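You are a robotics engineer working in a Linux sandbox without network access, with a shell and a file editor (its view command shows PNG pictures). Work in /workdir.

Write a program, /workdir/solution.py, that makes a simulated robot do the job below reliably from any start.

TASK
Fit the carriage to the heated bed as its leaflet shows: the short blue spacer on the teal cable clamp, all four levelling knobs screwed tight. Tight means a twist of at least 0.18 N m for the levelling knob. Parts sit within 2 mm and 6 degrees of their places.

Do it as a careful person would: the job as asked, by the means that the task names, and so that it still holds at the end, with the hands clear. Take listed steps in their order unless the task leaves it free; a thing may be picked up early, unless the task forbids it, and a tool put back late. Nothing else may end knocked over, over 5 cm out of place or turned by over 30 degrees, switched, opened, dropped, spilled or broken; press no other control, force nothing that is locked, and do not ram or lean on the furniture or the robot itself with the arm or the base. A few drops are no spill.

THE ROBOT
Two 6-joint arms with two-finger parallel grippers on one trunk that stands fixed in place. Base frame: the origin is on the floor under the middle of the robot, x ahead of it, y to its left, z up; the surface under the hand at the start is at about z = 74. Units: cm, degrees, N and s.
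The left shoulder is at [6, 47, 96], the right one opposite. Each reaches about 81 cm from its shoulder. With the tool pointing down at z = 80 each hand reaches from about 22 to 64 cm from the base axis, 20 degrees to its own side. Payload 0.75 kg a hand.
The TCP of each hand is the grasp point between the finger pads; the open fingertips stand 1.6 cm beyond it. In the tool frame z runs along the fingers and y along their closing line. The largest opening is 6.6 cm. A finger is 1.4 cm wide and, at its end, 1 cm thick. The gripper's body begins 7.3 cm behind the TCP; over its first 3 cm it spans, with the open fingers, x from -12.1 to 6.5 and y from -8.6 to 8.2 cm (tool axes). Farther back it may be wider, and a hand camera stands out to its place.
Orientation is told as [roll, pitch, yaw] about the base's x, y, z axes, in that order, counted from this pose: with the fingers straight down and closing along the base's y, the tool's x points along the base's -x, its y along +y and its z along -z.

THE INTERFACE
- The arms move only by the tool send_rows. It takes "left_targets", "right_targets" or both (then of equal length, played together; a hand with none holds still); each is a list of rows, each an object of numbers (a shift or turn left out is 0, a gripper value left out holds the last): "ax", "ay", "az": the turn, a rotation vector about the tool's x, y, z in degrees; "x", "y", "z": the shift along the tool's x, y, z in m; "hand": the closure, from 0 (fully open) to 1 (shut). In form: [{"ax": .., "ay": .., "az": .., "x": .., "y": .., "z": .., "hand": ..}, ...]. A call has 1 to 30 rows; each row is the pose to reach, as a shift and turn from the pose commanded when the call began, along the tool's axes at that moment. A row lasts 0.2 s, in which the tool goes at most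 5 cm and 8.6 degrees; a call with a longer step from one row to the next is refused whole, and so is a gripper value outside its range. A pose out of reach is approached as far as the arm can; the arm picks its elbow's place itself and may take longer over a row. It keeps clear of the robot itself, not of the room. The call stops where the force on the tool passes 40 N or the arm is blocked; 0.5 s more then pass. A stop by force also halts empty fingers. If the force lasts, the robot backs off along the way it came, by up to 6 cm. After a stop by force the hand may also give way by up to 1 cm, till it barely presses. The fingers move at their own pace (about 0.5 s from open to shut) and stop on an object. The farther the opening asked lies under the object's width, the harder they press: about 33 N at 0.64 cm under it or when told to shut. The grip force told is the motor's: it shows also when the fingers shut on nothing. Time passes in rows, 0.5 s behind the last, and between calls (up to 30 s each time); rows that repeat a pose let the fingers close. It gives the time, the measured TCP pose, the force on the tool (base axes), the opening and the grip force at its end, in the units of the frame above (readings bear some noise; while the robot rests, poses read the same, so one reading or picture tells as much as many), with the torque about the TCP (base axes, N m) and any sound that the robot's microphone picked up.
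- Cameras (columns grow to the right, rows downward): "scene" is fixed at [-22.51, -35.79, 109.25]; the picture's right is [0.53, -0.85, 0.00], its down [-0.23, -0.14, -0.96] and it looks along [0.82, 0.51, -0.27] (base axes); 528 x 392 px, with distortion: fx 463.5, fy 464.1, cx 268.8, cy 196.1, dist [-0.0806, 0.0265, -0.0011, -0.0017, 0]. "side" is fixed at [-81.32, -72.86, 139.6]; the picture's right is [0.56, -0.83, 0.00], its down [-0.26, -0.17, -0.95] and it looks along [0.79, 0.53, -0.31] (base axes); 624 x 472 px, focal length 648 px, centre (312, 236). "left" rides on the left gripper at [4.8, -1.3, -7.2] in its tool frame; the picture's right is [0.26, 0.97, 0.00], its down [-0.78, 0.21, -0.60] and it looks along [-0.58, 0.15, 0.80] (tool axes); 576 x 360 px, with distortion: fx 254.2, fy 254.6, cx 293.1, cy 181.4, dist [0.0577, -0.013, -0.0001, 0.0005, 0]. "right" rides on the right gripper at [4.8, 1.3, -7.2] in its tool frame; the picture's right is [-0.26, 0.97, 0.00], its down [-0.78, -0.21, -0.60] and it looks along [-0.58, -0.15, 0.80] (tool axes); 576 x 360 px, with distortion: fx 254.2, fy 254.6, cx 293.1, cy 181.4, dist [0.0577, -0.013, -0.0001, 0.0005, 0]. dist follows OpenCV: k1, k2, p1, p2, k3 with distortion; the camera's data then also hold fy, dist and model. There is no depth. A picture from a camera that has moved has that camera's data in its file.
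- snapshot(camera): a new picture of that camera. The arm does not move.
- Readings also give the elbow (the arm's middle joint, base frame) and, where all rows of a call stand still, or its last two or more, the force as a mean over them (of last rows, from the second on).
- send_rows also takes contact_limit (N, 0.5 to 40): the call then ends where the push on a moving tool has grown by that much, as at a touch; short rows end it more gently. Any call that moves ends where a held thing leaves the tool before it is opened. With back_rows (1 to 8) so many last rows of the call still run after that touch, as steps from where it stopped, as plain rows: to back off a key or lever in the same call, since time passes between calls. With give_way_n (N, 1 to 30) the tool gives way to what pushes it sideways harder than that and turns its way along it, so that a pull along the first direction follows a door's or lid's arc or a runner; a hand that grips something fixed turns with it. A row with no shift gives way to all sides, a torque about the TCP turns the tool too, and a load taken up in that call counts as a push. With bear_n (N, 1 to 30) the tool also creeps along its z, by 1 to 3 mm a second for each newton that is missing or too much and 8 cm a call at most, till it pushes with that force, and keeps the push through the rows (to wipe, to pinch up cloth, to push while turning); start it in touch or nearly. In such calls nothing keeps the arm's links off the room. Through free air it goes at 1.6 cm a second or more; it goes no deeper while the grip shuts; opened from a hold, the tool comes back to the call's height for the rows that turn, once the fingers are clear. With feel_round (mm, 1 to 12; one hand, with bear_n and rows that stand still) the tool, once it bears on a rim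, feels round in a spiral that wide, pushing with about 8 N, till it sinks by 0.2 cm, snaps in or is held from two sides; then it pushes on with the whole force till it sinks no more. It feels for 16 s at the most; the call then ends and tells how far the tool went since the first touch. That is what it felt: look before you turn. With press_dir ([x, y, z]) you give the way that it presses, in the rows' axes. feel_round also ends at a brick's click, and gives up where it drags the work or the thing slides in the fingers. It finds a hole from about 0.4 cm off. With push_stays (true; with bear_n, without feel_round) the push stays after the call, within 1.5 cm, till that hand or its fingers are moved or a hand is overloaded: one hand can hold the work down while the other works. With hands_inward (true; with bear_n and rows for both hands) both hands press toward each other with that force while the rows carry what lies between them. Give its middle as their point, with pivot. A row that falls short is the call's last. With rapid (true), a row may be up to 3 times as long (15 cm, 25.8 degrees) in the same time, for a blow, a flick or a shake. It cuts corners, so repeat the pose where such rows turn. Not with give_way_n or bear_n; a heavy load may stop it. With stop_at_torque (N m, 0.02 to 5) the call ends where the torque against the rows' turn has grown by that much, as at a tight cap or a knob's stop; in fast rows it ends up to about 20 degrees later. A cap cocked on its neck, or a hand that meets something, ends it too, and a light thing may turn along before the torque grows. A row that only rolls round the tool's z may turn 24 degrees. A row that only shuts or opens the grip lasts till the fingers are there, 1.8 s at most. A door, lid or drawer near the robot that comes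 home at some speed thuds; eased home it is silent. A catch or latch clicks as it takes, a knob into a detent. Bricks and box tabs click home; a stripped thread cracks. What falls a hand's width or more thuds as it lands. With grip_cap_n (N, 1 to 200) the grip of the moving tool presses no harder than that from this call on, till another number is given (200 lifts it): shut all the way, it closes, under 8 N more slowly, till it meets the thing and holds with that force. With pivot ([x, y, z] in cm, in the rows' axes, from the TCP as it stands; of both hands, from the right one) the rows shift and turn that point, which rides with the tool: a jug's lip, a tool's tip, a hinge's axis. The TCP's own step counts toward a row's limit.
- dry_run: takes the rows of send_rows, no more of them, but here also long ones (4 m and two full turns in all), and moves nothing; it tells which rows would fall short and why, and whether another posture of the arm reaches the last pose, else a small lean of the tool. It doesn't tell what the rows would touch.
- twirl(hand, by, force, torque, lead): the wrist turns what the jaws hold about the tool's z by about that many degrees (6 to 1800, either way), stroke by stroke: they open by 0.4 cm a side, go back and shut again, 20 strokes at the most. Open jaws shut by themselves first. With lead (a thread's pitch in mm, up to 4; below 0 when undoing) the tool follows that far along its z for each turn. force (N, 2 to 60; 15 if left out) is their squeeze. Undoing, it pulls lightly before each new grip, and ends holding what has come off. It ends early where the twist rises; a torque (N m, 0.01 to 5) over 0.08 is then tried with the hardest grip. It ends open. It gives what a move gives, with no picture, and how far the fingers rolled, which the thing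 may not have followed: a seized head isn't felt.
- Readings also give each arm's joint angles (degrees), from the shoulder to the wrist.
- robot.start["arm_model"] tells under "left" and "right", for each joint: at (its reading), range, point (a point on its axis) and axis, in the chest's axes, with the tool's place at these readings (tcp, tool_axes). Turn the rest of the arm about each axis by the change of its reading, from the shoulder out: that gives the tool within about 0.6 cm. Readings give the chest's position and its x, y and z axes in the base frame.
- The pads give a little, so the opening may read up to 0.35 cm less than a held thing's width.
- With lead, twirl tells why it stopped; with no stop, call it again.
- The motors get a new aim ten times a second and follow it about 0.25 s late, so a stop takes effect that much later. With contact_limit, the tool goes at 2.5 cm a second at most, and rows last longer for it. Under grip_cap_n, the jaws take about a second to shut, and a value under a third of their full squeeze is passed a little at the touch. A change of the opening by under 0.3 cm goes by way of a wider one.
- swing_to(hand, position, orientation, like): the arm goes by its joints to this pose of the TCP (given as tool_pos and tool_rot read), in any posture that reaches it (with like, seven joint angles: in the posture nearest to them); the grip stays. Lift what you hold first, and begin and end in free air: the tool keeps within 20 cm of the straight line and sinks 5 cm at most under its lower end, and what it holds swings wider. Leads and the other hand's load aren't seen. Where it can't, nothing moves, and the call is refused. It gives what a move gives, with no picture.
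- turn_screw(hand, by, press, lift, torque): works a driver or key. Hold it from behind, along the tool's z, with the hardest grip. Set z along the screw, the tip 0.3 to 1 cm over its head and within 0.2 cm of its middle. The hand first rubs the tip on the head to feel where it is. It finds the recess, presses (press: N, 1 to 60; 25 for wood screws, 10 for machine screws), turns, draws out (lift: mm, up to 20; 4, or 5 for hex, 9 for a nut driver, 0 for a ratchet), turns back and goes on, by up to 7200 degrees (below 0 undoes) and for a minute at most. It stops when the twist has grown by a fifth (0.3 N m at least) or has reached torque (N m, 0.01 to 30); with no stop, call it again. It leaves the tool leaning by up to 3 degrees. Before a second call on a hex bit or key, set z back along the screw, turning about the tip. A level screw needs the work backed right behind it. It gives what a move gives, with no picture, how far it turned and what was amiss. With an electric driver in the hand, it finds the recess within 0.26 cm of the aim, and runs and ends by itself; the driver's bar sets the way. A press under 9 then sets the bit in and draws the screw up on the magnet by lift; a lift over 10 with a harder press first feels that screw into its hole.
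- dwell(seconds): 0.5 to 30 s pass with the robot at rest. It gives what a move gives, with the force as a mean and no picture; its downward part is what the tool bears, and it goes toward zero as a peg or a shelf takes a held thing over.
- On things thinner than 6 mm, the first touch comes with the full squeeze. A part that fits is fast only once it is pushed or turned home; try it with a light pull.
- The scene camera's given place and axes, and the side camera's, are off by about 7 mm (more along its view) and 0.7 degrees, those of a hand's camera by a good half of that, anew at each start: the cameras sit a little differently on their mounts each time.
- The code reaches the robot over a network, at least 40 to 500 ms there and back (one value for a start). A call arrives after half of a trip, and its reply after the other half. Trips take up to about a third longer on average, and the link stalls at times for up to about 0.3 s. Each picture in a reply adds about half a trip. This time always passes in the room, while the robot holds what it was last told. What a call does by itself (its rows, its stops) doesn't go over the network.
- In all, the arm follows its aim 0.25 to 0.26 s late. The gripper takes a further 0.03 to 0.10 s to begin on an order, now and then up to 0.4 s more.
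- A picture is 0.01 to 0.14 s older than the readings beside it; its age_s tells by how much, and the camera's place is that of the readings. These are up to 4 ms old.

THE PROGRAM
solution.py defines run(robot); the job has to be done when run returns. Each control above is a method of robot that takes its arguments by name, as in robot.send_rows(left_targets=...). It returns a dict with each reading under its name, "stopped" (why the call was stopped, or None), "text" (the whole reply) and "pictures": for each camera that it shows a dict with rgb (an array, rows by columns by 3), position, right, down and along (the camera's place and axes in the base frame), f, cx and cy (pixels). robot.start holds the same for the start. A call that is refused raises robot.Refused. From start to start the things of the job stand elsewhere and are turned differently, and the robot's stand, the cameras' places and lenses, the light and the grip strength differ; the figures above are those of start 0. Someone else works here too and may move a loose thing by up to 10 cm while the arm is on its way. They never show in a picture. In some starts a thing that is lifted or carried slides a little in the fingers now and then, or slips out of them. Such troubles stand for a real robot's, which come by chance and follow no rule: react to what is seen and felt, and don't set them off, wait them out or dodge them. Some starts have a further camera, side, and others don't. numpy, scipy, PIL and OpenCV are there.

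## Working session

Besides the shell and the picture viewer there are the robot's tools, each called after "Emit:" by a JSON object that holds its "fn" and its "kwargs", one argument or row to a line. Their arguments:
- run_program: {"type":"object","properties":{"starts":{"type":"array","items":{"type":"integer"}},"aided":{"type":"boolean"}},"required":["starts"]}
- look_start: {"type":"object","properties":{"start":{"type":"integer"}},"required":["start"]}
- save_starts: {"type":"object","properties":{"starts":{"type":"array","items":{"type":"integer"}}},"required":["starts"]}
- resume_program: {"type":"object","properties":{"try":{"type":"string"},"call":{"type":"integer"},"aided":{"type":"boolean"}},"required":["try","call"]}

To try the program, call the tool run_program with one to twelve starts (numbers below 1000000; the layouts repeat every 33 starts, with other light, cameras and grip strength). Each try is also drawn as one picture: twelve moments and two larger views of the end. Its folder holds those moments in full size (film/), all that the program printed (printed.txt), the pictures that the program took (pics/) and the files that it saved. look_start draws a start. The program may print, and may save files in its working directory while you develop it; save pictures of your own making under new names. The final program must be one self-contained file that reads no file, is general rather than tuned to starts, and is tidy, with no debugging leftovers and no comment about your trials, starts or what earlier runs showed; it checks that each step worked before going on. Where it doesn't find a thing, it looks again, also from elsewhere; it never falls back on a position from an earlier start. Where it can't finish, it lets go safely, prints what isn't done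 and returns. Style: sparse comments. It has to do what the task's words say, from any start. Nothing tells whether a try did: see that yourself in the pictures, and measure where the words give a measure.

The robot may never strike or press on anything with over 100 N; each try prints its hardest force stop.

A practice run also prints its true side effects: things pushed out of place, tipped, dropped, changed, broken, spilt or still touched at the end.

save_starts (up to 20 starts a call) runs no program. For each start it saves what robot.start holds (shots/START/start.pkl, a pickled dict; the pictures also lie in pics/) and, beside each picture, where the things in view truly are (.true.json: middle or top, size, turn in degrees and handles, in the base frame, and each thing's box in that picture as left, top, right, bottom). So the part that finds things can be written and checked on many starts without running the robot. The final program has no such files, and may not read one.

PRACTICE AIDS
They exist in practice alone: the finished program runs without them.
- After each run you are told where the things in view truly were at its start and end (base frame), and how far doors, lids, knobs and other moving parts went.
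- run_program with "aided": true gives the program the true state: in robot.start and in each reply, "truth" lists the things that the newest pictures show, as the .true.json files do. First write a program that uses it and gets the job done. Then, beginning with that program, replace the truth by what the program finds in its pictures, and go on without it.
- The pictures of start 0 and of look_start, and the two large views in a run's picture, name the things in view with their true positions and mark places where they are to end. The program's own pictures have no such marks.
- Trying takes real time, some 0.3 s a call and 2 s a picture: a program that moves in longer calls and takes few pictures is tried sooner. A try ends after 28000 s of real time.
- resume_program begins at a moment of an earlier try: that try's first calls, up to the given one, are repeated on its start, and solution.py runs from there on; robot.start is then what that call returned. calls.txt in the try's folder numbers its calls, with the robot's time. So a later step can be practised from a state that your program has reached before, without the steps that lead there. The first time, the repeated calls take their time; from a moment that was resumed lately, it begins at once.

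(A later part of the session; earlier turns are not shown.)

```bash
cd /workdir; cat src/c_models.py src/c_parts.py
```

```text
# ---------------------------------------------------------------- the fingers

TIP, TIP_X = 1.6, 0.39


def darker(inside, outside):
    return ramp(outside.sum(-1) - inside.sum(-1), 15, 60)


def finger_edges(gap):
    edges = []
    for side in (-1, 1):
        front, back = (np.array([TIP_X + x, side * gap / 2, TIP]) for x in (0.53, -0.53))
        edges += [segment(front, back, (0, -side, 0.3), darker, 0.17),
                  segment(front, front + (0.59, side * 1.34, -3), (1, 0, 1), darker, 0.25),
                  segment(back, back + (-0.8, side * 0.15, -3), (-1, -side, 0), darker, 0.25)]
    return joined(edges)


def finger_hulls(gap):
    point = [(x, 0, TIP) for x in (-0.14, 0.92)] + [(x, y, -3.9) for x in (-1.7, 2.0) for y in (0, 2.5)]
    root = [(x, y, z) for x, z in ((2.45, -3.4), (-2.2, -3.4), (2.9, -6.0), (-2.2, -7.0)) for y in (0.0, 2.6)]
    return [(np.array(part) + (0, gap / 2, 0)) * (1, side, 1) for part in (point, root) for side in (-1, 1)]


def nominal_mount(sign):
    axes = [[0.256 * sign, 0.9665, 0], [-0.776, 0.2055 * sign, -0.5965], [-0.5765, 0.153 * sign, 0.8025]]
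    return pose((4.8, -1.3 * sign, -7.2), np.transpose(axes))


# ---------------------------------------------------------------- the heated bed

PLATE_HALF = 9.01
SCREWS = np.array([[6, 7.2, 0], [6, -7.2, 0], [-6, -7.2, 0], [-6, 7.2, 0]])
SCREW_TOP, CLAMP_TOP, SPACER_TOP, DECK = 2.85, 0.6, 1.8, 2.2
TRACE_PITCH = 0.7231


def plate_test(inside, outside):
    (ri, gi, bi), (ro, go, bo) = shares(inside), shares(outside)
    plain = ramp(np.abs(ri - gi), 0.07, 0.04) * ramp(np.abs(ro - go), 0.1, 0.06)
    return plain * ramp((ro - bo) - (ri - bi), 0.015, 0.045)


def patch_test(inside, outside):
    (ri, _, bi), (ro, _, bo) = shares(inside), shares(outside)
    return ramp((ri - bi) - (ro - bo), 0.04, 0.1) * ramp(ro - bo, 0.15, 0.08)


def clamp_test(inside, outside):
    (ri, gi, _), (ro, go, _) = shares(inside), shares(outside)
    return ramp(gi - ri, 0.04, 0.09) * np.maximum(ramp(go - ro, 0.1, 0.05), darker(outside, inside))


def plug_test(inside, outside):
    (ri, gi, bi), (ro, go, bo) = shares(inside), shares(outside)
    yellow = ramp(gi - bi, 0.12, 0.2) * ramp(ri - gi, 0.16, 0.1) * ramp(ri - gi, -0.05, -0.02)
    return yellow * np.maximum(ramp(np.minimum(ro, go) - bo, 0.18, 0.12), darker(outside, inside))


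class Traces(Edges):
    """The heater's bright tracks, measured by the phase of their pattern."""

    def measure(self, view, T, reach):
        phase = np.linspace(-2 * np.pi, 2 * np.pi, 24, endpoint=False) + np.pi / 12
        step = self.out[:, None] * (phase * TRACE_PITCH / (2 * np.pi))[:, None]
        line = view.project(carry(T, self.points[:, None] + step))
        seen = view.sees(line).all(1) & (norm(line[:, 0] - line[:, -1]) > 13)
        points, out = self.points[seen], self.out[seen]
        strip = points[:, None] + step[seen]
        grey = sum(sample(view.rgb, view.project(carry(T, strip + s * self.along[seen][:, None]))).mean(-1)
                   for s in (-0.2, -0.1, 0, 0.1, 0.2)) / 5
        basis = np.c_[np.cos(phase), np.sin(phase), phase ** 0, phase, phase ** 2]
        terms = grey @ np.linalg.pinv(basis).T
        size, rest = np.hypot(terms[:, 0], terms[:, 1]), (grey - terms @ basis.T).std(1)
        shift = np.arctan2(terms[:, 1], terms[:, 0]) * TRACE_PITCH / (2 * np.pi)
        found = view.project(carry(T, points + out * shift[:, None]))
        normal = self.only(seen).drawn(view, T)[1]
        return points, found, normal, (size > 1.5) & (size > 1.8 * rest) & (size < 30)


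def unhidden(edges, eye, covers):
    """Drops points whose line of sight passes through (height, test) covers."""
    keep = np.ones(len(edges.points), bool)
    for height, covered in covers:
        rise = (height - edges.points[:, 2:]) / np.maximum(eye[2] - edges.points[:, 2:], 0.1)
        keep &= ~(covered((edges.points + rise * (eye - edges.points))[:, :2]) & (rise[:, 0] > 0.01))
    return type(edges)(edges.points[keep], edges.along[keep], edges.out[keep], edges.test)


def box_cover(x0, x1, y0, y1):
    return lambda p: (p[:, 0] > x0) & (p[:, 0] < x1) & (p[:, 1] > y0) & (p[:, 1] < y1)


def disc_cover(centre, radius):
    return lambda p: norm(p - centre[:2]) < radius


def bed_model(covers=()):
    plate = rectangle(-PLATE_HALF, PLATE_HALF, -PLATE_HALF, PLATE_HALF, 0, plate_test, 0.35)
    blocks = [rectangle(-0.9, 0.9, -1.2, 1.2, 0.02, patch_test, 0.25),
              rectangle(4.8, 9.8, 6.01, 8.39, CLAMP_TOP, clamp_test, 0.25),
              rectangle(8.2, 9.75, 6.3, 8.1, 1.42, plug_test, 0.25)]
    blocks[1] = blocks[1].only(blocks[1].points[:, 0] < 8)
    grid = np.array([[x, -7.62 + k * TRACE_PITCH, 0] for k in range(1, 21) for x in np.arange(-6.4, 7.3, 0.8)])
    grid = grid[(np.abs(grid[:, 0]) > 1.3) | (np.abs(grid[:, 1]) > 2.1)]
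    traces = Traces(grid, (1, 0, 0), (0, 1, 0), None)
    clamp = [(z, box_cover(4.5, 10.1, 5.7, 8.7)) for z in (0.2, CLAMP_TOP)]
    covers = list(covers) + [(1.4, box_cover(8, 10, 6.1, 8.3))]

    def model(eye, reach):
        sharp = ((eye - plate.points) * plate.out).sum(1) < (0.25 if reach < 5 else 5) * eye[2]
        low = [outline(plate.only(sharp), eye, 0.1)] + [traces] * (reach < 3)
        return [unhidden(e, eye, covers + clamp) for e in low] + [unhidden(e, eye, covers) for e in blocks]

    return model


def bed_guesses(view, around):
    """Likely poses of the bed: a grey square with a teal clamp in one corner."""
    red, green, blue = shares(view.smooth)
    layers = np.dstack([ramp(red - blue, 0.075, 0.045) * 2 - 1, ramp(green - red, 0.04, 0.09)])
    x, y, _ = PATTERN_CELLS.T
    size = np.maximum(np.abs(x), np.abs(y))
    square = np.where(size < 9, np.where(size > 7.5, 1, 0.1), -1.0 * (size < 10.5))
    clamp = 12.0 * ((np.abs(x - 6.8) < 2.5) & (np.abs(y - 7.2) < 1.5))
    return matches(view, layers, (square, clamp), around, range(-60, 61, 4))


# ---------------------------------------------------------------- the parts

def block(T, x, y, top, rounding=0.0):
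    """An obstacle: all that lies under a rounded rectangle in frame T."""
    return inverse(T @ pose((np.mean(x), np.mean(y), top))), np.array([np.ptp(x), np.ptp(y)]) / 2, rounding


def leaned(lean):
    """The tool's axes on an upright part; a positive lean lowers the camera's side."""
    return TOOL_DOWN @ turn((0, 1, 0), -lean)


def lean_of(held):
    return np.arctan2(-held[0, 2], -held[2, 2]) / DEG


class Spacer:
    """A round part. Its frame sits at its middle, with z along its bore."""

    SPINS = range(0, 360, 15)
    LEANS = (0, 10, -10, 18, -18, 26, -26, 32, -32, 38, -40, 44, 50, -50, 58, -58, 66, 122, -122, 130, -130)

    def __init__(self, name, radius, height, hue, hue_width):
        self.name, self.radius, self.height = name, radius, height
        self.hue, self.hue_width = hue, hue_width
        self.width, self.opening = 2 * radius, 2 * radius + 1.6
        self.hulls = [np.concatenate([circle(s * height / 2 * UP, radius, None, 12).points for s in (-1, 1)])]

    def rise(self, axis):
        """Height of the middle above the lowest point."""
        return self.height / 2 * abs(axis[2]) + self.radius * norm(axis[:2])

    def blocks(self, T):
        radius = self.radius + 0.3 * norm(T[:2, 2])
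        return [block(pose(T[:3, 3]), (0, 0), (0, 0), self.rise(T[:3, 2]), radius)]

    def grip(self, lean, slant):
        """Where the part's middle is to lie in the tool's frame."""
        depth = (self.height / 2 - 0.27 - 0.65 * np.sin(slant * DEG)) / np.cos(slant * DEG)
        return np.array([TIP_X, 0, TIP - min(depth, 0.6)])

    def settled(self, T):
        """The pose as it must be at rest, with a level y axis."""
        axis = T[:3, 2] * np.sign(T[2, 2])
        slope = 0 if axis[2] > 0.85 else 90 if axis[2] < 0.3 else between(axis, UP)
        return pose(T[:3, 3], turn(UP, heading(axis) * (slope > 0)) @ turn((0, 1, 0), slope))

    def squared(self, held):
        """The pose in the tool's frame as the pads square it."""
        return pose(held[:3, 3], leaned(wrap(lean_of(held), 180)).T)

    def postures(self):
        return [np.eye(3)] + [turn(UP, a) @ turn((0, 1, 0), 90) for a in range(0, 180, 30)]

    def tint(self, rgb):
        hsv = cv2.cvtColor(np.float32(rgb).reshape(-1, 1, 3), cv2.COLOR_RGB2HSV) if rgb.size else rgb
        hue, saturation, value = np.moveaxis(hsv.reshape(rgb.shape), -1, 0)
        near = ramp(np.abs(wrap(hue - self.hue)), self.hue_width + 3, self.hue_width)
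        return near * ramp(saturation, 0.42, 0.52) * ramp(value, 25, 45)

    def spots(self, view, height):
        """Places of the patches that have this part's colour and about its size."""
        mask = np.uint8(self.tint(view.smooth) * view.free > 0.5)
        _, _, stats, centres = cv2.connectedComponentsWithStats(mask)
        if len(centres) < 2:
            return []
        points = view.on_level(centres[1:], height)
        depth = carry(inverse(view.camera), points)[:, 2]
        size = stats[1:, 4] * (depth / view.focal[0]) ** 2 / (self.radius * (2 * self.radius + self.height))
        return list(points[(size > 0.4) & (size < 2.4) & (stats[1:, 4] > 12)])

    def outer_test(self, inside, outside):
        return self.tint(inside) * (1 - self.tint(outside))

    def face_test(self, inside, outside):
        return self.tint(inside) * np.maximum(1 - self.tint(outside), darker(outside, inside))

    def bore_test(self, inside, outside):
        return self.tint(inside) * darker(outside, inside)

    def model(self, eye, reach):
        top = np.copysign(self.height / 2, eye[2])
        rim, foot = (circle(z * UP, self.radius, self.outer_test, 36) for z in (top, -top))
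        edges = [rim.only(facing(rim, eye) != (abs(eye[2]) > abs(top))), foot.only(facing(foot, eye))]
        if abs(eye[2]) > 0.5 * norm(eye) and reach < 5:
            edges.append(circle(top * UP, 0.26, self.bore_test, 16, inward=True))
        aside = np.arccos(min(1, self.radius / max(norm(eye[:2]), 1e-6))) / DEG
        outs = [level(heading(eye) + s * aside) for s in (-1, 1) if aside > 65]
        return edges + [segment(self.radius * o + top * UP, self.radius * o - top * UP, o, self.outer_test, 0.2)
                        for o in outs]

    def fit(self, view, frame, guess, doubt):
        return Fit(view, frame, self.model, guess, doubt, (12, 8, 5, 3, 2, 2))


class Knob(Spacer):
    TEETH = 14

    def grip(self, lean, slant):
        return super().grip(lean, slant) * (lean != 0, 1, 1) + (0, 0, 0.1)

    def settled(self, T):
        slope = between(T[:3, 2], UP)
        slope *= slope > 6
        return pose(T[:3, 3], turn(UP, heading(T[:3, 2]) * (slope > 0)) @ turn((0, 1, 0), slope))

    def postures(self):
        return [np.eye(3)] + [turn(level(a), 28) for a in range(0, 360, 90)]

    def teeth(self, radius, phase):
        angles = (np.arange(self.TEETH)[:, None] + phase + (-0.09, 0.09)).ravel() * 360 / self.TEETH
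        out = np.array([level(a) for a in angles])
        return Edges(radius * out + self.height / 2 * UP, np.cross(UP, out), out, self.face_test)

    def flanks(self):
        sides = np.tile([-1, 1], self.TEETH)
        out = np.array([level(a) for a in (np.arange(2 * self.TEETH) // 2 + 0.25 * sides) * 360 / self.TEETH])
        ahead = np.cross(UP, out) * sides[:, None]
        return Edges(1.9 * out + self.height / 2 * UP, out - 0.7 * ahead, ahead + 0.7 * out, self.face_test)

    def model(self, eye, reach):
        top = self.height / 2
        ring = circle(top * UP, 0.41, self.outer_test, 20, inward=True)
        if reach > 3:
            rim, foot = (circle(z * UP, r, self.outer_test, 42) for z, r in ((top, 1.9), (top - 1.1, 1.95)))
            return [rim.only(~facing(rim, eye)), foot.only(facing(foot, eye)), ring]
        return [self.teeth(2.0, 0), self.teeth(1.8, 0.5), self.flanks(), ring]

    def fit(self, view, frame, guess, doubt):
        rough = Fit(view, frame, self.model, guess, doubt, (18, 12, 8, 5, 4))
        doubt = 4 * rough.doubt * np.outer(*[np.arange(6) < 5] * 2) + spread(0.1, [2, 2, 5])
        spins = [pose(rotation=turn(UP, k * 120 / self.TEETH)) for k in range(3)]
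        return max((Fit(view, frame, self.model, rough.pose @ spin, doubt, (3, 2, 2)) for spin in spins),
                   key=lambda fit: fit.share)


ARM_HALF, SPINE_HALF = 1.1, 2.5
BLOCK = np.array([2.15, 1.38, 0.9])


def metal_test(inside, outside):
    (ri, _, bi), (ro, _, bo) = shares(inside), shares(outside)
    plain = ramp(np.abs(ri - bi), 0.075, 0.05) * ramp(inside.sum(-1), 150, 220)
    return plain * np.maximum(ramp((ro - bo) - (ri - bi), 0.015, 0.04), darker(outside, inside))


def block_test(inside, outside):
    return darker(inside, outside) * ramp(inside.sum(-1), 380, 300)


def carriage_cover(margin):
    def covered(p):
        x, y = np.abs(p.T)
        arm = np.hypot(x - 6, np.maximum(y - 7.2, 0)) < ARM_HALF + margin
        return arm | ((x < 6) & (y < SPINE_HALF + margin))
    return covered


def block_covers(middle):
    return [(middle + z * BLOCK[2], box_cover(-2.45, 2.45, -1.65, 1.65)) for z in (-0.4, 0.2, 1)]


def carriage_model(middle):
    """The carriage's edges, with the middle of its belt block at the given height."""
    lines, holes, deck = [], [], (middle - BLOCK[2]) * UP
    for screw in SCREWS:
        flip = np.sign(screw)
        lines += [segment(flip * a + deck, flip * b + deck, flip * out, metal_test, 0.35) for a, b, out in (
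            ((6 + ARM_HALF, 0, 0), (6 + ARM_HALF, 7.2, 0), (1, 0, 0)),
            ((6 - ARM_HALF, SPINE_HALF + 0.5, 0), (6 - ARM_HALF, 7.2, 0), (-1, 0, 0)),
            ((0, SPINE_HALF, 0), (5.5 - ARM_HALF, SPINE_HALF, 0), (0, 1, 0)))]
        end = circle(screw + deck, ARM_HALF, metal_test, 20)
        lines.append(end.only(end.out[:, 1] * flip[1] > 0))
    plate = joined(lines)
    top = rectangle(-BLOCK[0], BLOCK[0], -BLOCK[1], BLOCK[1], middle + BLOCK[2], block_test, 0.3)
    return lambda eye, reach: [unhidden(plate, eye, block_covers(middle)), outline(top, eye, 2 * BLOCK[2])]


def assembled_model():
    deck = [(z, carriage_cover(0.25)) for z in (SPACER_TOP, DECK)]
    bed, carriage = bed_model(deck + block_covers(DECK + BLOCK[2])), carriage_model(DECK + BLOCK[2])
    return lambda eye, reach: bed(eye, reach) + carriage(eye, reach)


class Carriage:
    """Held by its belt block, where its frame sits; x runs along the spine."""

    SPINS, LEANS = (90, 270), (-34, -28, -20, -10, 0, 10, 20, 28, 35)
    SLABS = [((-7.1, -4.9), (-8.3, 8.3)), ((4.9, 7.1), (-8.3, 8.3)), ((-5.5, 5.5), (-SPINE_HALF, SPINE_HALF))]
    name, width, opening, height = "carriage", 2 * BLOCK[0], 6.2, 2 * BLOCK[2]
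    grip = Spacer.grip

    def __init__(self):
        self.model = carriage_model(0)
        self.hulls = [grid(x, y, (SPACER_TOP - DECK - BLOCK[2], -BLOCK[2])) for x, y in self.SLABS]
        self.hulls.append(grid(*np.outer(BLOCK, (-1, 1))))

    def blocks(self, T):
        slabs = [block(T, x, y, -BLOCK[2]) for x, y in self.SLABS]
        return slabs + [block(T, *np.outer(BLOCK[:2], (-1, 1)), BLOCK[2])]

    def settled(self, T):
        return T

    squared = settled

    def fit(self, view, frame, guess, doubt):
        return Fit(view, frame, self.model, guess, doubt, (18, 12, 8, 5, 3, 2, 2))

    def guesses(self, view, around):
        """Likely poses: a bright H with a dark block in its middle."""
        red, _, blue = shares(view.smooth)
        light = np.log(view.smooth.mean(2) + 20)
        layers = np.dstack([ramp(red - blue, 0.075, 0.045), light - np.median(light[view.free > 0])])
        x, y = np.abs(PATTERN_CELLS[:, :2].T)
        metal, halo = carriage_cover(0)(PATTERN_CELLS[:, :2]), carriage_cover(1.5)(PATTERN_CELLS[:, :2])
        dark = (x < BLOCK[0]) & (y < BLOCK[1])
        shape = metal / metal.sum() - (halo & ~metal) / (halo & ~metal).sum()
        bright = shape + (metal & ~dark) / (metal & ~dark).sum() * 0.5 - dark / dark.sum() * 0.5
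        return matches(view, layers, (shape, bright), around, range(0, 180, 6))


TALL = Spacer("tall spacer", 0.775, 1.8, 20.5, 5.5)
SHORT = Spacer("short spacer", 0.775, 1.2, 210, 15)
KNOB = Knob("levelling knob", 2.0, 1.5, 2, 10)
CARRIAGE = Carriage()
COUNTS = {TALL: 3, SHORT: 1, CARRIAGE: 1, KNOB: 4}


class Thing:
    def __init__(self, kind, T):
        self.kind, self.pose = kind, T
        self.range = 99  # how far off the picture was that gave the pose

    @property
    def place(self):
        return self.pose[:3, 3]
```

```bash
cd /workdir; cat src/d_arm.py src/e_rig.py
```

```text
# ---------------------------------------------------------------- the arms

FULL_GAP = 6.6
JOINTS = [0, 1, 3, 4, 5, 6]
APPROACH_WAY = np.array([1, 1, 1, 1, -1, 1])
JOINT_TOLERANCE = np.array([0.025, 0.03, 0.04, 0.05, 0.05, 0.15])


class Trouble(Exception):
    """A step did not go as intended."""


class Chain:
    """Kinematics of one arm; joint angles are in degrees."""

    def __init__(self, start, side):
        model = start["arm_model"][side]
        chest = np.array(start["chest position"])
        self.home = np.array(model["at"])[JOINTS]
        self.low, self.high = np.array(model["range"])[JOINTS].T
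        self.points = np.array(model["point"])[JOINTS] + chest
        self.axes = unit(np.array(model["axis"])[JOINTS])
        self.skews = [np.cross(np.eye(3), a) for a in self.axes]
        self.tool = pose(model["tcp"] + chest, np.transpose(model["tool_axes"]))
        self.shoulder = self.points[1]

    def links(self, q):
        frames = [np.eye(4)]
        for K, point, angle in zip(self.skews, self.points, (q - self.home) * DEG):
            step = np.eye(4)
            step[:3, :3] += np.sin(angle) * K + (1 - np.cos(angle)) * K @ K
            step[:3, 3] = point - step[:3, :3] @ point
            frames.append(frames[-1] @ step)
        return frames[1:]

    def forward(self, q):
        return self.links(q)[-1] @ self.tool

    def jacobian(self, q):
        frames = self.links(q)
        tcp = (frames[-1] @ self.tool)[:3, 3]
        axes = np.array([F[:3, :3] @ a for F, a in zip(frames, self.axes)])
        points = np.array([carry(F, p) for F, p in zip(frames, self.points)])
        return np.r_[np.cross(axes, tcp - points).T, axes.T] * DEG

    def solve(self, T, q):
        """Joint angles for a pose, starting from q; None where there are none."""
        q = np.array(q, float)
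        for _ in range(40):
            error = difference(T, self.forward(q))
            if np.abs(error).max() < 1e-5:
                q[5] = wrap(q[5])
                return q
            step = np.linalg.lstsq(self.jacobian(q), error, rcond=None)[0]
            q += step * min(1, 30 / np.abs(step[:5]).max())
            q[2] = np.clip(q[2], 3, 175)
        return None

    def posture(self, T):
        """Elbow-up joint angles for a pose; None where it is out of reach."""
        bearing = heading(T[:3, 3] - 20 * T[:3, 2] - self.shoulder)
        q = self.solve(T, [-bearing, 25, 70, 0, 80, 0])
        if q is None or q[2] < 20 or (q < self.low + 4).any() or (q > self.high - 4).any():
            return None
        return q

    def stretch(self, poses):
        return norm(poses[..., :3, 3] - 20 * poses[..., :3, 2] - self.shoulder)


class Slack:
    """How far each joint's command has to lead it: a sag, plus friction either way."""

    SCATTER = np.array([0.06, 0.13, 0.2, 0.13, 0.22, 0.18])

    def __init__(self):
        self.terms = np.array([[0, 0.12], [-0.65, 1.1], [0.05, 0.4], [0, 0.08], [-0.1, 0.3], [0, 0.15]])
        self.doubt = np.array([np.diag([s, 0.6 * s]) ** 2 for s in (0.15, 0.5, 0.3, 0.2, 0.25, 0.2)])

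    def lead(self, way):
        return self.terms[:, 0] + way * self.terms[:, 1]

    def drift(self, amount):
        self.doubt += np.diag([1, 0.1]) * np.square(amount * self.SCATTER)[:, None, None]

    def learn(self, way, lead, moved):
        error = lead - self.lead(way)
        for j in np.flatnonzero(way * moved > 0.25):
            h = np.array([1, way[j]])
            gain = self.doubt[j] @ h / (h @ self.doubt[j] @ h + self.SCATTER[j] ** 2)
            self.terms[j] += gain * np.clip(error[j], -1, 1)
            self.doubt[j] -= np.outer(gain, h @ self.doubt[j])
        self.terms[:, 1] = np.clip(self.terms[:, 1], 0.03, 2.0)


def told_pose(reply, side):
    spin = Rotation.from_euler("xyz", reply[side + "_tool_rot"], degrees=True).as_matrix()
    return pose(reply[side + "_tool_pos"], spin @ TOOL_DOWN)


def row(twist, gap):
    values = dict(zip(("x", "y", "z", "ax", "ay", "az"), map(float, twist * np.repeat([0.01, 1 / DEG], 3))))
    return values if gap is None else dict(values, hand=float(np.clip(1 - gap / FULL_GAP, 0, 1)))


class Arm:
    """One arm. Goals are true poses: joint errors and slack are made up for here."""

    def __init__(self, robot, side):
        self.robot, self.side = robot, side
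        self.chain = Chain(robot.start, side)
        self.slack = Slack()
        self.errors = np.zeros(6)
        self.hand = inverse(nominal_mount(1 if side == "left" else -1))  # the tool, seen from its camera
        self.gains = np.ones(3)
        self.q = self.last_seen = self.chain.home
        self.read(robot.start)
        self.aim = told_pose(robot.start, side)
        self.aimed = self.q
        self.told_mount = inverse(self.aim) @ View(robot.start["pictures"][side]).told

    def read(self, reply):
        self.reply = reply
        self.gap = reply[self.side + "_finger_gap"]
        self.twist = -reply[self.side + "_wrist_torque"][2]
        self.q = self.joints(told_pose(reply, self.side), np.array(reply[self.side + "_joint angles"])[JOINTS])

    def joints(self, told, near):
        q = self.chain.solve(told, near)
        return near if q is None else q

    @property
    def tool(self):
        return self.chain.forward(self.q + self.errors)

    def camera(self, q):
        return self.chain.forward(q + self.errors) @ inverse(self.hand)

    def snap(self):
        view = View(self.robot.snapshot(camera=self.side)["pictures"][self.side], self.gains)
        view.arm, view.gap = self, self.gap
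        view.q = self.q = self.joints(view.told @ inverse(self.told_mount), self.q)
        view.camera = self.camera(view.q)
        view.hide(self.hand, finger_hulls(self.gap))
        return view

    def bearing(self, point):
        return heading(point[:3] - self.chain.shoulder)

    def viewpoint(self, target, aside, back, height):
        """An upright tool pose within reach from which the camera faces the target."""
        place = target - back * level(self.bearing(target) + aside) + height * UP
        for _ in range(40):
            T = upright(place, heading(target - place))
            if self.chain.posture(T) is not None and self.chain.posture(T)[2] > 30:
                return T
            place = place - level(self.bearing(place))
        raise Trouble(f"the {self.side} arm can't look there")

    def path(self, start, goal, step):
        """Joint angles along a straight line; the wrist rolls evenly."""
        end = self.chain.posture(goal)
        if end is None:
            raise Trouble(f"a pose is out of the {self.side} arm's reach")
        first = self.chain.forward(start)
        lean = between(first[:3, 2], goal[:3, 2])
        count = max(norm(goal[:3, 3] - first[:3, 3]), norm(difference(goal, first)[3:]) * 20,
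                    abs(end[5] - start[5]) * 0.35, lean * 0.5) / step
        points, q = [], start
        for share in np.linspace(0, 1, int(count) + 2)[1:-1]:
            axis = first[:3, 2] + share * (goal[:3, 2] - first[:3, 2])
            now = self.chain.forward(q)[:3, :3]
            place = first[:3, 3] + share * (goal[:3, 3] - first[:3, 3])
            q = self.joints(pose(place, swing(now[:, 2], axis) @ now), q).copy()
            q[5] = start[5] + share * (end[5] - start[5])
            points.append(q)
        return points + [end]

    def route(self, goals, step):
        points = [self.q + self.errors]
        for goal in goals:
            points += self.path(points[-1], goal, step)
        return np.array(points[1:])

    def move(self, *goals, step=3.0, gap=None, rest=2):
        """Passes through the goals along straight lines."""
        before, held, way, aims = self.q, self.q, np.zeros(6), []
        for q in self.route(goals, step) - self.errors:
            moving = np.abs(q - held) > JOINT_TOLERANCE
            way, held = np.where(moving, np.sign(q - held), way), np.where(moving, q, held)
            aims.append(held + self.slack.lead(way))
        self.send(aims + aims[-1:] * rest, gap)
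        self.slack.drift(min(0.03 * np.abs(self.q - before)[1:3].sum(), 1.0))

    def lift(self, height):
        self.move(shifted(self.tool, height * UP), step=1.2)

    def approach(self, goal, drop=1.0, free=True, gap=None):
        """Comes down on a pose with every joint's slack taken up the same way."""
        end, above = (self.chain.posture(shifted(goal, h * UP)) for h in (0, drop))
        if end is None or above is None:
            raise Trouble(f"a pose is out of the {self.side} arm's reach")
        way = APPROACH_WAY
        above[[0, 3, 5]] = end[[0, 3, 5]]
        above[2] = min(above[2], end[2])
        back = above - way * [0.7, 0.8, 1.0, 1.3, 1.0, 1.3]
        first = back + self.slack.lead(-way)
        line = np.r_[np.linspace(back, above, 5), np.linspace(above, end, int(drop / 0.3) + 2)[1:], [end]]
        aims = np.r_[[first, first], line + self.slack.lead(way)] - self.errors
        self.send([(self.aimed + aims[0]) / 2, *aims], gap)
        if free:
            self.slack.drift(0.3)
            self.slack.learn(way, self.aimed - self.q, way)
        return difference(self.tool, goal)

    def sink(self, depth):
        """Goes on straight down after an approach."""
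        q = self.q + self.errors
        change = self.joints(shifted(self.tool, -depth * UP), q) - q
        steps = np.r_[np.linspace(0, 1, int(depth / 0.2) + 2)[1:], 1, 1]
        self.send(self.aimed + np.outer(steps, change))

    def ease(self):
        """Stops pushing, and stays in place."""
        self.send([self.q + self.slack.lead(0)] * 2)

    def send(self, aims, gap=None):
        """Commands a run of joint angles as rows."""
        poses, q, T = [], self.aimed, self.aim
        for aim in aims:
            error = difference(self.chain.forward(aim), T)
            count = int(max(norm(error[:3]) / 4.6, norm(error[3:]) / DEG / 8)) + 1
            poses += [(p, self.chain.forward(p)) for p in np.linspace(q, aim, count + 1)[1:]]
            q, T = poses[-1]
        while poses:
            batch, poses = poses[:20], poses[20:]
            if not self.play([row(to_twist(inverse(self.aim) @ T), gap) for _, T in batch], *batch[-1]):
                raise Trouble(f"the {self.side} arm was stopped: {self.reply['stopped']}")

    def play(self, rows, aimed, aim, **options):
        self.read(self.robot.send_rows(**{self.side + "_targets": rows}, **options))
        if self.reply["stopped"]:
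            note("STOPPED", self.reply["text"])  #D
            aimed, aim = self.q, told_pose(self.reply, self.side)
            self.slack.drift(3)
        self.aimed, self.aim = aimed, aim
        return not self.reply["stopped"]

    def roll(self, degrees, pace=23.5, press=0.0, gap=None, **options):
        """Turns the wrist, after a push of `press` cm; with `gap`, lets go meanwhile."""
        rolls = np.linspace(0, degrees, int(abs(degrees) / pace) + 2)
        rows = [row((0, 0, press, 0, 0, a * DEG), gap) for a in rolls]
        if gap is not None:
            rows = [row(np.zeros(6), gap)] + rows + [rows[-1], dict(rows[-1], hand=1.0)]
        aim = self.aim @ pose(press * UP, turn(UP, degrees))
        return self.play(rows, self.joints(aim, self.aimed - (0, 0, 0, 0, 0, degrees)), aim, **options)

    def fingers(self, gap):
        self.send([self.aimed] * 2, gap)
        return self.gap


# ---------------------------------------------------------------- calibration

BOARD_COLOUR = np.array([160, 145, 118])
PLATE_HEIGHT = 75.3


def fit_fingers(view, hand):
    """Where the tool is for its camera, from the fingers' outline."""
    edges = finger_edges(view.gap)
    view.uncover()
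    grey = view.smooth.mean(2)
    normal = edges.drawn(view, hand)[1]
    shifts = grid(*[np.arange(-1.3, 1.31, 0.1)] * 3)
    uv = view.project(carry(hand, edges.points + shifts[:, None]))
    score = np.clip(sample(grey, uv + 2.5 * normal) - sample(grey, uv - 2.5 * normal), -10, 30).mean(1)
    guess = hand @ pose(shifts[score.argmax()])
    return Fit(view, np.eye(4), lambda eye, reach: [edges], guess, spread(0.5, 0.4), (5, 3, 2, 2))


def colour_gains(view, points):
    """Gains that give the board, seen at most of these points, its usual colour."""
    uv = view.pixels(points)
    colours = sample(view.rgb, uv[view.sees(uv)])
    if len(colours) < 30:
        return np.ones(3)
    red, _, blue = shares(colours)
    warm = colours[(red - blue > np.percentile(red - blue, 50)) & (red - blue < 0.25)]
    return BOARD_COLOUR / np.median(warm, axis=0)


class Rig:
    """A Kalman filter over each arm's joint errors and camera mount, and the bed's pose."""

    def __init__(self, robot):
        self.left, self.right = self.arms = [Arm(robot, side) for side in ("left", "right")]
        self.bed = None
        self.model = bed_model()
        self.prior = np.zeros((30, 30))
        for first in (0, 12):
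            self.prior[first:first + 6, first:first + 6] = np.diag([1.0, 1.0, 1.0, 3.0, 3.0, 3.0]) ** 2
        self.prior[24:, 24:] = spread([0, 0, 0.3], [0.1, 0.1, 0])
        self.doubt = self.prior.copy()

    def first(self, arm):
        return 12 * self.arms.index(arm)

    def adjust_camera(self, view):
        """Sets the arm's colour gains and camera mount from a picture of the board."""
        arm = view.arm
        gains = colour_gains(view, grid(np.arange(36, 57), np.arange(-26, 38), [PLATE_HEIGHT]))
        arm.gains = arm.gains * gains
        view.rgb *= np.float32(gains)
        fit = fit_fingers(view, arm.hand)
        if fit.share > 0.6:
            arm.hand, i = fit.pose, self.first(arm) + 6
            self.prior[i:i + 6, i:i + 6] = self.doubt[i:i + 6, i:i + 6] = fit.doubt + spread(0.02, 0.05)
        view.hide(arm.hand, finger_hulls(view.gap))
        view.camera = arm.camera(view.q)
        return fit.share > 0.6

    def loosen(self, shift, degrees):
        """The bed may have slid."""
        self.doubt[24:, 24:] += spread([shift, shift, 0], [0, 0, degrees])

    def _expect(self, view):
        arm = view.arm

        def seen(x):
            tool = arm.chain.forward(view.q + arm.errors + x[:6])
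            return arm.hand @ from_twist(x[6:12]) @ inverse(tool) @ self.bed @ from_twist(x[12:])

        now = seen(np.zeros(18))
        slope = np.zeros((6, 30))
        columns = np.r_[self.first(arm) + np.arange(12), 24:30]
        slope[:, columns] = np.transpose([to_twist(inverse(now) @ seen(d)) for d in 1e-4 * np.eye(18)]) / 1e-4
        return now, slope

    def refine(self, view, hits=60, share=0.7):
        """Learns from the bed in a picture; False where it is not seen as expected."""
        arm, i = view.arm, self.first(view.arm)
        wander = 0.015 + 0.003 * min(norm((view.q - arm.last_seen)[:3]), 30)
        self.doubt[i:i + 6, i:i + 6] += np.eye(6) * wander ** 2
        arm.last_seen = view.q
        now, slope = self._expect(view)
        expected = slope @ self.doubt @ slope.T + spread(0.025, 0.1)
        blur = np.sqrt(expected[0, 0] + expected[1, 1] + 100 * expected[5, 5]) * view.focal[0] / norm(now[:3, 3])
        reaches = [r for r in (18, 12, 8, 5) if r < 3 * blur] + [4, 3, 2, 2]
        fit = self.fit = Fit(view, np.eye(4), self.model, now, expected, reaches)
        if fit.hits < hits or fit.share < share:
            return False
        gain = self.doubt @ slope.T @ np.linalg.inv(expected)
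        change = gain @ fit.twist
        self.doubt += np.diag(0.08 * change) ** 2 - gain @ (expected - fit.doubt) @ gain.T
        for each in self.arms:
            own = change[self.first(each):][:12]
            each.errors, each.hand = each.errors + own[:6], each.hand @ from_twist(own[6:])
        self.bed = self.bed @ from_twist(change[24:])
        view.camera = arm.camera(view.q)
        return True

    def relearn(self, views):
        """Goes over the first pictures again, now that the errors are roughly known."""
        self.doubt = self.prior.copy()
        self.loosen(1, 2)
        return sum(self.refine(view) for view in views)

    def locate(self, view):
        """Searches a picture for the bed."""
        known, doubt = self.bed, self.doubt.copy()
        around = view.on_level([view.centre * (1, 0.6)], PLATE_HEIGHT if known is None else known[2, 3])[0]
        for guess in bed_guesses(view, around):
            self.bed = guess
            self.loosen(3, 10)
            if self.refine(view, hits=100):
                return True
            self.bed, self.doubt = known, doubt.copy()
        return False
```

```bash
cd /workdir; cat src/f_room.py src/g_job.py
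```

```text
# ---------------------------------------------------------------- room to move

def gripper_points(gap):
    """Points on the fingers, the rail, the camera and the bracket opposite it."""
    points = []
    for z in (TIP, 0.7, -0.4, -2.0, -3.9):
        up = (TIP - z) / 5.5
        xs, ys = np.linspace(-0.31 - 1.4 * up, 1.09 + 0.9 * up, 3), gap / 2 + np.linspace(0, 1 + 1.5 * up, 3)
        points.append(grid(xs, np.r_[ys, -ys], [z]))
    return np.concatenate(points + [grid((-2.8, 0, 2.8), np.linspace(-8.8, 8.8, 11), [-7.0]),
                                    grid((4.5, 6.7), np.linspace(-2.8, 2.8, 5), [-6.8]),
                                    grid((-12.4, -10.5), (-2.6, -0.9, 0.9, 2.6), (-9.0, -13.0))])


def clearance(poses, points, blocks):
    """The least distance of the points from the blocks, at each pose; height counts threefold."""
    world = np.float32(points @ poses[:, :3, :3].transpose(0, 2, 1) + poses[:, None, :3, 3])
    least = np.full(len(poses), 9.0)
    for frame, half, rounding in blocks:
        x, y, z = np.moveaxis(world @ np.float32(frame[:3, :3].T) + np.float32(frame[:3, 3]), -1, 0)
        x, y = np.abs(x) - half[0], np.abs(y) - half[1]
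        aside = np.where((x > 0) & (y > 0), np.hypot(x, y), np.maximum(x, y)) - rounding
        least = np.minimum(least, np.maximum(aside, 3 * z).min(1))
    return least


def furniture(home, depth):
    """The robot's stand, and what surrounds the bed's first place; the leaflet stands behind `depth`."""
    leaflet = home @ pose((max(21.5, depth + 3.5), 0, -1.3), turn((0, 1, 0), -60))
    return [block(home, (-17, 60), (-80, 80), -1.3), block(home, (-13.5, 18.5), (-35, 35), -0.5),
            block(home, (-4, 9), (-24.7, -20.5), 0.5), block(leaflet, (0, 31), (-22, 22), 0),
            block(np.eye(4), (-20, 19), (-70, 70), 87.5)]


def bed_blocks(bed):
    return [block(bed, (-9, 9), (-9, 9), 0), block(bed, (4.8, 9.8), (6, 8.4), CLAMP_TOP),
            block(bed, (8.2, 9.8), (6.3, 8.1), 1.45)] + [
                block(bed @ pose(screw), (0, 0), (0, 0), SCREW_TOP, 0.6) for screw in SCREWS]


def slant(poses):
    return np.arccos(np.clip(-poses[..., 2, 2], -1, 1)) / DEG


def strain(arm, poses, reach):
    """What speaks against each pose: a stretched arm, a slanted tool, a wrist near its stop."""
    stretch = arm.chain.stretch(poses)
    outward = poses[:, :3, 3] - 20 * poses[:, :3, 2] - arm.chain.shoulder
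    roll = np.abs(wrap(heading(poses[:, :3, 1].T) - 90 - heading(outward.T)))
    cost = 6 * ramp(stretch, reach - 4, reach) ** 2 + (slant(poses) / 20) ** 2 + 3 * ramp(roll, 130, 165)
    return np.where((stretch > reach) | (roll > 165), np.inf, cost)


def squeeze(room):
    return np.where(room < 0.1, np.inf, 12 * ramp(room, 0.75, 0.1) ** 2)


def cheapest(arm, poses, costs):
    """Index of the cheapest pose that the arm can come down on, or None."""
    for k in np.argsort(costs)[:np.isfinite(costs).sum()]:
        if all(arm.chain.posture(shifted(poses[k], h * UP)) is not None for h in (0, 6)):
            return k
    return None


def grasps(thing):
    """Tool poses on a thing, and the lean that each has to it."""
    poses, leans = [], []
    for lean in thing.kind.LEANS:
        for spin in thing.kind.SPINS:
            R = thing.pose[:3, :3] @ turn(UP, spin) @ leaned(lean)
            if slant(R) < 46:
                grip = thing.kind.grip(lean, slant(R))
                poses += [pose(thing.place - R @ (grip + shallow * UP), R) for shallow in (0, 0.25)]
                leans += [lean, lean]
    return np.array(poses), np.array(leans)


def stances(kind, held, foot):
    """Poses that stand a held round part on a point, as upright as the hand can lean."""
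    lean = lean_of(held)
    tilt = turn((0, 1, 0), np.clip(lean, -32, 42) - lean)
    return np.array([pose(foot + kind.rise(tilt[:, 2]) * UP, turn(UP, yaw) @ tilt) for yaw in range(0, 360, 10)])


# ---------------------------------------------------------------- looking

STAGE = np.array([-4.9, 0, 0])
HOVER = 0.35
PICK_REACH, WORK_REACH = 59.6, 58.8
ON_SCREWS = pose((DECK + BLOCK[2]) * UP)
LOOKOUTS = [(-9, 27), (4, 30), (16, 26), (14, 6), (-11, 7), (-11, -7), (14, -8), (3, -26)]
MORE_LOOKOUTS = [(26, 26), (-4, 38), (12, 38), (-14, 20), (0, 15), (0, 0), (0, -15), (-8, -32), (14, -32)]


class Bench:
    """What is known of the things on the table, and the moves that keep clear of them."""

    def __init__(self, robot):
        self.rig = Rig(robot)
        self.home = None
        self.loose, self.fitted = [], []  # in the base frame; in the bed's frame
        self.mirages = []
        self.held = None  # in the working tool's frame
        self.working = None

    def blocks(self, but=None):
        things = [(t.kind, t.pose) for t in self.loose if t is not but]
        things += [(t.kind, self.rig.bed @ t.pose) for t in self.fitted if t is not but]
        depth = carry(inverse(self.home), but.place)[0] if but in self.loose else 0
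        return furniture(self.home, depth) + bed_blocks(self.rig.bed) + [b for kind, T in things for b in kind.blocks(T)]

    def park(self, arm):
        goal = upright((32, np.copysign(34, arm.chain.shoulder[1]), 99), 0)
        if self.home is None:
            arm.move(goal, step=4, rest=0)
        else:
            self.travel(arm, goal, rest=0)

    def use(self, arm):
        if self.working not in (None, arm):
            self.park(self.working)
        self.working = arm

    def travel(self, arm, goal, gap=None, rest=2):
        """Goes up, across and down, at the lowest height that is clear."""
        points = gripper_points(arm.gap if gap is None else max(gap, arm.gap))
        if self.held:
            points = np.concatenate([points] + [carry(self.held.pose, hull) for hull in self.held.kind.hulls])
        blocks, ways = self.blocks(), []
        for height in self.rig.bed[2, 3] + np.array([7.5, 10, 13, 17, 23]):
            vias = [shifted(T, max(0, height - T[2, 3]) * UP) for T in (arm.tool, goal)]
            try:
                start = arm.route(vias[:1], 2)[-1]
                poses = np.array([arm.chain.forward(q) for q in arm.path(start, vias[1], 1.5)])
            except Trouble:
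                continue
            ways.append((min(clearance(poses, points, blocks).min(), 2.5), -height, vias))
            if ways[-1][0] == 2.5:
                break
        if not ways:
            raise Trouble(f"the {arm.side} arm has no way there")
        room, _, vias = max(ways, key=lambda way: way[:2])
        if room < 2.5: note("travel room", float(room), vias[0][2, 3], vias[1][2, 3])  #D
        arm.move(*vias, goal, step=2.5 if self.held else 3.5, gap=gap, rest=rest)

    def snap(self, arm):
        """A picture, which also brings the held thing and the rig up to date."""
        view = arm.snap()
        if self.held:
            self.refit_held(view)
        clear = copy.copy(view)
        if self.held:
            clear.hide(arm.hand @ self.held.pose, self.held.kind.hulls)
        for thing in self.fitted:
            if thing.kind is not CARRIAGE:
                clear.hide(inverse(view.camera) @ self.rig.bed @ thing.pose, thing.kind.hulls)
        view.clear, view.on_bed = clear, self.rig.refine(clear)
        view.camera = clear.camera
        return view

    def sight(self, arm):
        """A picture in which the bed has to be found."""
        view = self.snap(arm)
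        if not view.on_bed:
            note("sight first", self.rig.fit.hits, self.rig.fit.share)  #D
            self.rig.loosen(0.7, 3)
            if not (self.rig.refine(view.clear) or self.rig.locate(view.clear)):
                raise Trouble("the bed isn't to be seen")
            view.camera = view.clear.camera
        return view

    def refit_held(self, view):
        kind, best = self.held.kind, None
        for x, z, lean in ((0, 0, 0), (0, 0.5, 0), (0.5, 0.3, 0), (-0.5, 0.3, 0), (0, 0.2, 20), (0, 0.2, -20)):
            guess = shifted(self.held.pose, (x, 0, z)) @ pose(rotation=turn((0, 1, 0), lean))
            doubt = spread(0.25, 3) if kind is CARRIAGE else spread([0.25, 0.04, 0.25], [1, 5, 1])
            fit = kind.fit(view, view.arm.hand, guess, doubt)
            best = fit if best is None or fit.share > best.share else best
            if best.share > 0.7:
                break
        self.held.fit = best  #D
        if view.gap < kind.width - 0.6 or best.share < 0.35:
            note("held lost", view.gap, best.hits, best.share)  #D
            raise Trouble(f"the {kind.name} isn't in the hand")
        self.held.pose = kind.squared(best.pose)

    def look(self, arm, target, aside, back, height):
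        self.use(arm)
        goal = arm.viewpoint(target, aside, back, height)
        while clearance(goal[None], gripper_points(FULL_GAP), self.blocks())[0] < 1.5 and height < 25:
            height += 1.5
            goal = arm.viewpoint(target, aside, back, height)
        self.travel(arm, goal, gap=FULL_GAP)
        view = self.snap(arm)
        self.notice(view)
        return view

    def nearer(self, point):
        return min(self.rig.arms, key=lambda arm: norm(point - arm.chain.shoulder))

    def find_bed(self, arm, settle=False):
        self.use(arm)
        around = np.array([44, 3, PLATE_HEIGHT]) if self.rig.bed is None else self.rig.bed[:3, 3]
        for aside, back, height in ((0, 10, 20), (50, 10, 22), (-50, 10, 22), (0, 18, 26)):
            goal = arm.viewpoint(around, aside, back, height)
            if self.home is None:
                arm.move(goal, gap=FULL_GAP)
            else:
                self.travel(arm, goal, gap=FULL_GAP)
            view = arm.snap()
            if (not settle or self.rig.adjust_camera(view)) and self.rig.locate(view):
                return view
        raise Trouble("the heated bed wasn't found")

    def calibrate(self):
        views, rig = [], self.rig
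        self.working = rig.right
        for arm in rig.arms:
            views.append(self.find_bed(arm, settle=True))
            self.home = rig.bed
            for aside, back, height in ((60, 9, 12), (0, 8, 10), (-60, 9, 12)):
                views.append(self.look(arm, rig.bed[:3, 3], aside, back, height))
                note("cal", arm.side, views[-1].on_bed, rig.fit.hits, rig.fit.share)  #D
        if rig.relearn(views) < 5:
            raise Trouble("the bed wasn't seen well enough to work from")
        self.home, self.loose = rig.bed, []
        for view in views:
            view.camera = view.arm.camera(view.q)
            self.notice(view)
        note("calibrated", rig.bed, rig.left.errors, rig.right.errors, truth("heated bed", rig.bed[:3, 3]))  #D

    def plausible(self, kind, point):
        x, y, _ = carry(inverse(self.home), point)
        on_bed = carry(inverse(self.rig.bed), point)
        taken = [t.place for t in self.fitted if t.kind is kind] + [np.zeros(3)] * (kind is TALL)
        return (-18 < x < (33 if y > 19 else 22.5) and abs(y) < 46
                and all(norm((on_bed - place)[:2]) > 1.2 + 2 * kind.radius * any(place) for place in taken)
                and all(norm(point - place) > 1.5 for place in self.mirages))

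    def notice(self, view):
        """Brings the list of loose round parts into line with a picture."""
        eye = view.camera[:3, 3]
        for kind in (TALL, SHORT, KNOB):
            spots = [p for p in kind.spots(view, self.home[2, 3] + 0.2) if norm(p - eye) < 48]
            known = [t for t in self.loose if t.kind is kind]
            for thing in known:
                near = [p for p in spots if norm((p - thing.place)[:2]) < 1.3 + 0.4 * kind.radius]
                outline_seen = view.sees(view.pixels(carry(thing.pose, kind.hulls[0] * 1.5))).all()
                if not near and outline_seen and norm(thing.place - eye) < thing.range + 6:
                    self.loose.remove(thing)
            for spot in spots:
                near = [t for t in self.loose if t.kind is kind
                        and norm((spot - t.place)[:2]) < 1.3 + 0.4 * kind.radius + 0.02 * norm(spot - eye)]
                whole = view.sees(view.pixels(spot + kind.hulls[0])).all()
                if not near and self.plausible(kind, spot):
                    near = [Thing(kind, pose(spot))]
                    self.loose += near
                for thing in near[:1]:
                    if norm(spot - eye) + 15 * (not whole) < thing.range:
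                        thing.pose, thing.range = pose(spot), norm(spot - eye) + 15 * (not whole)

    def notice_carriage(self, view):
        around = view.on_level([view.centre * (1, 0.7)], self.home[2, 3] + 1.2)[0]
        fits = [CARRIAGE.fit(view, inverse(view.camera), shifted(guess, BLOCK[2] * UP), spread([1, 1, 0.6], 5))
                for guess in CARRIAGE.guesses(view, around)]
        fit = max(fits, key=lambda f: f.hits * f.share)
        note("carriage?", fit.pose, fit.hits, fit.share, truth("carriage", fit.pose[:3, 3]))  #D
        if fit.hits > 50 and fit.share > 0.55:
            self.loose = [t for t in self.loose if t.kind is not CARRIAGE] + [Thing(CARRIAGE, fit.pose)]

    def missing(self, kind):
        return COUNTS[kind] - sum(t.kind is kind for t in self.loose + self.fitted)

    def survey(self, lookouts, wanted=None):
        """Looks over the table; with `wanted`, only till such a part is found."""
        targets = carry(self.home, [(x, y, 0) for x, y in lookouts])
        for target in sorted(targets, key=lambda p: self.nearer(p) is not self.working):
            view = self.look(self.nearer(target), target, 0, 10, 17)
            if self.missing(CARRIAGE) > 0 and (wanted is CARRIAGE or target[1] < self.home[1, 3] - 20):
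                self.notice_carriage(view)
            if any(t.kind is wanted for t in self.loose):
                break
        for t in self.loose: note("  loose", t.kind.name, t.place - self.home[:3, 3], t.range)  #D

    def inspect(self, arm, thing):
        """Finds out from two close pictures how a thing lies."""
        kind = thing.kind
        back, height = (7, 11) if kind is CARRIAGE else (5.5, 6.5)
        views = [self.look(arm, thing.place, aside, back, height) for aside in (45, -45)]
        if thing not in self.loose:
            raise Trouble(f"the {kind.name} is no longer there")
        if kind is CARRIAGE:
            guesses = [thing.pose]
        else:
            guesses = [pose(sighted(kind, views, thing.place), R) for R in kind.postures()]
        results = []
        for guess in guesses:
            first = kind.fit(views[0], inverse(views[0].camera), guess, spread(0.3, [10, 10, 3]))
            second = kind.fit(views[1], inverse(views[1].camera), first.pose, first.doubt + spread(0.15, 2))
            results.append(((first.share + second.share) / 2, second))
        share, fit = max(results, key=lambda result: result[0])
        note("inspect", kind.name, fit.pose, np.array([r[0] for r in results]), truth(kind.name, thing.place))  #D
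        if share < 0.5:
            self.loose.remove(thing)
            self.mirages.append(thing.place)
            raise Trouble(f"what looked like a {kind.name} isn't one")
        thing.pose, thing.range = kind.settled(fit.pose), 0


def sighted(kind, views, place):
    """Where the lines of sight to a part's patches meet."""
    weight, pull = 0.02 * np.eye(3), 0.02 * place
    for view in views:
        for spot in sorted(kind.spots(view, place[2]), key=lambda p: norm(p - place))[:1]:
            if norm(spot - place) < 2.5:
                ray = unit(spot - view.camera[:3, 3])
                across = np.eye(3) - np.outer(ray, ray)
                weight, pull = weight + across, pull + across @ spot
    return np.linalg.solve(weight, pull)
```

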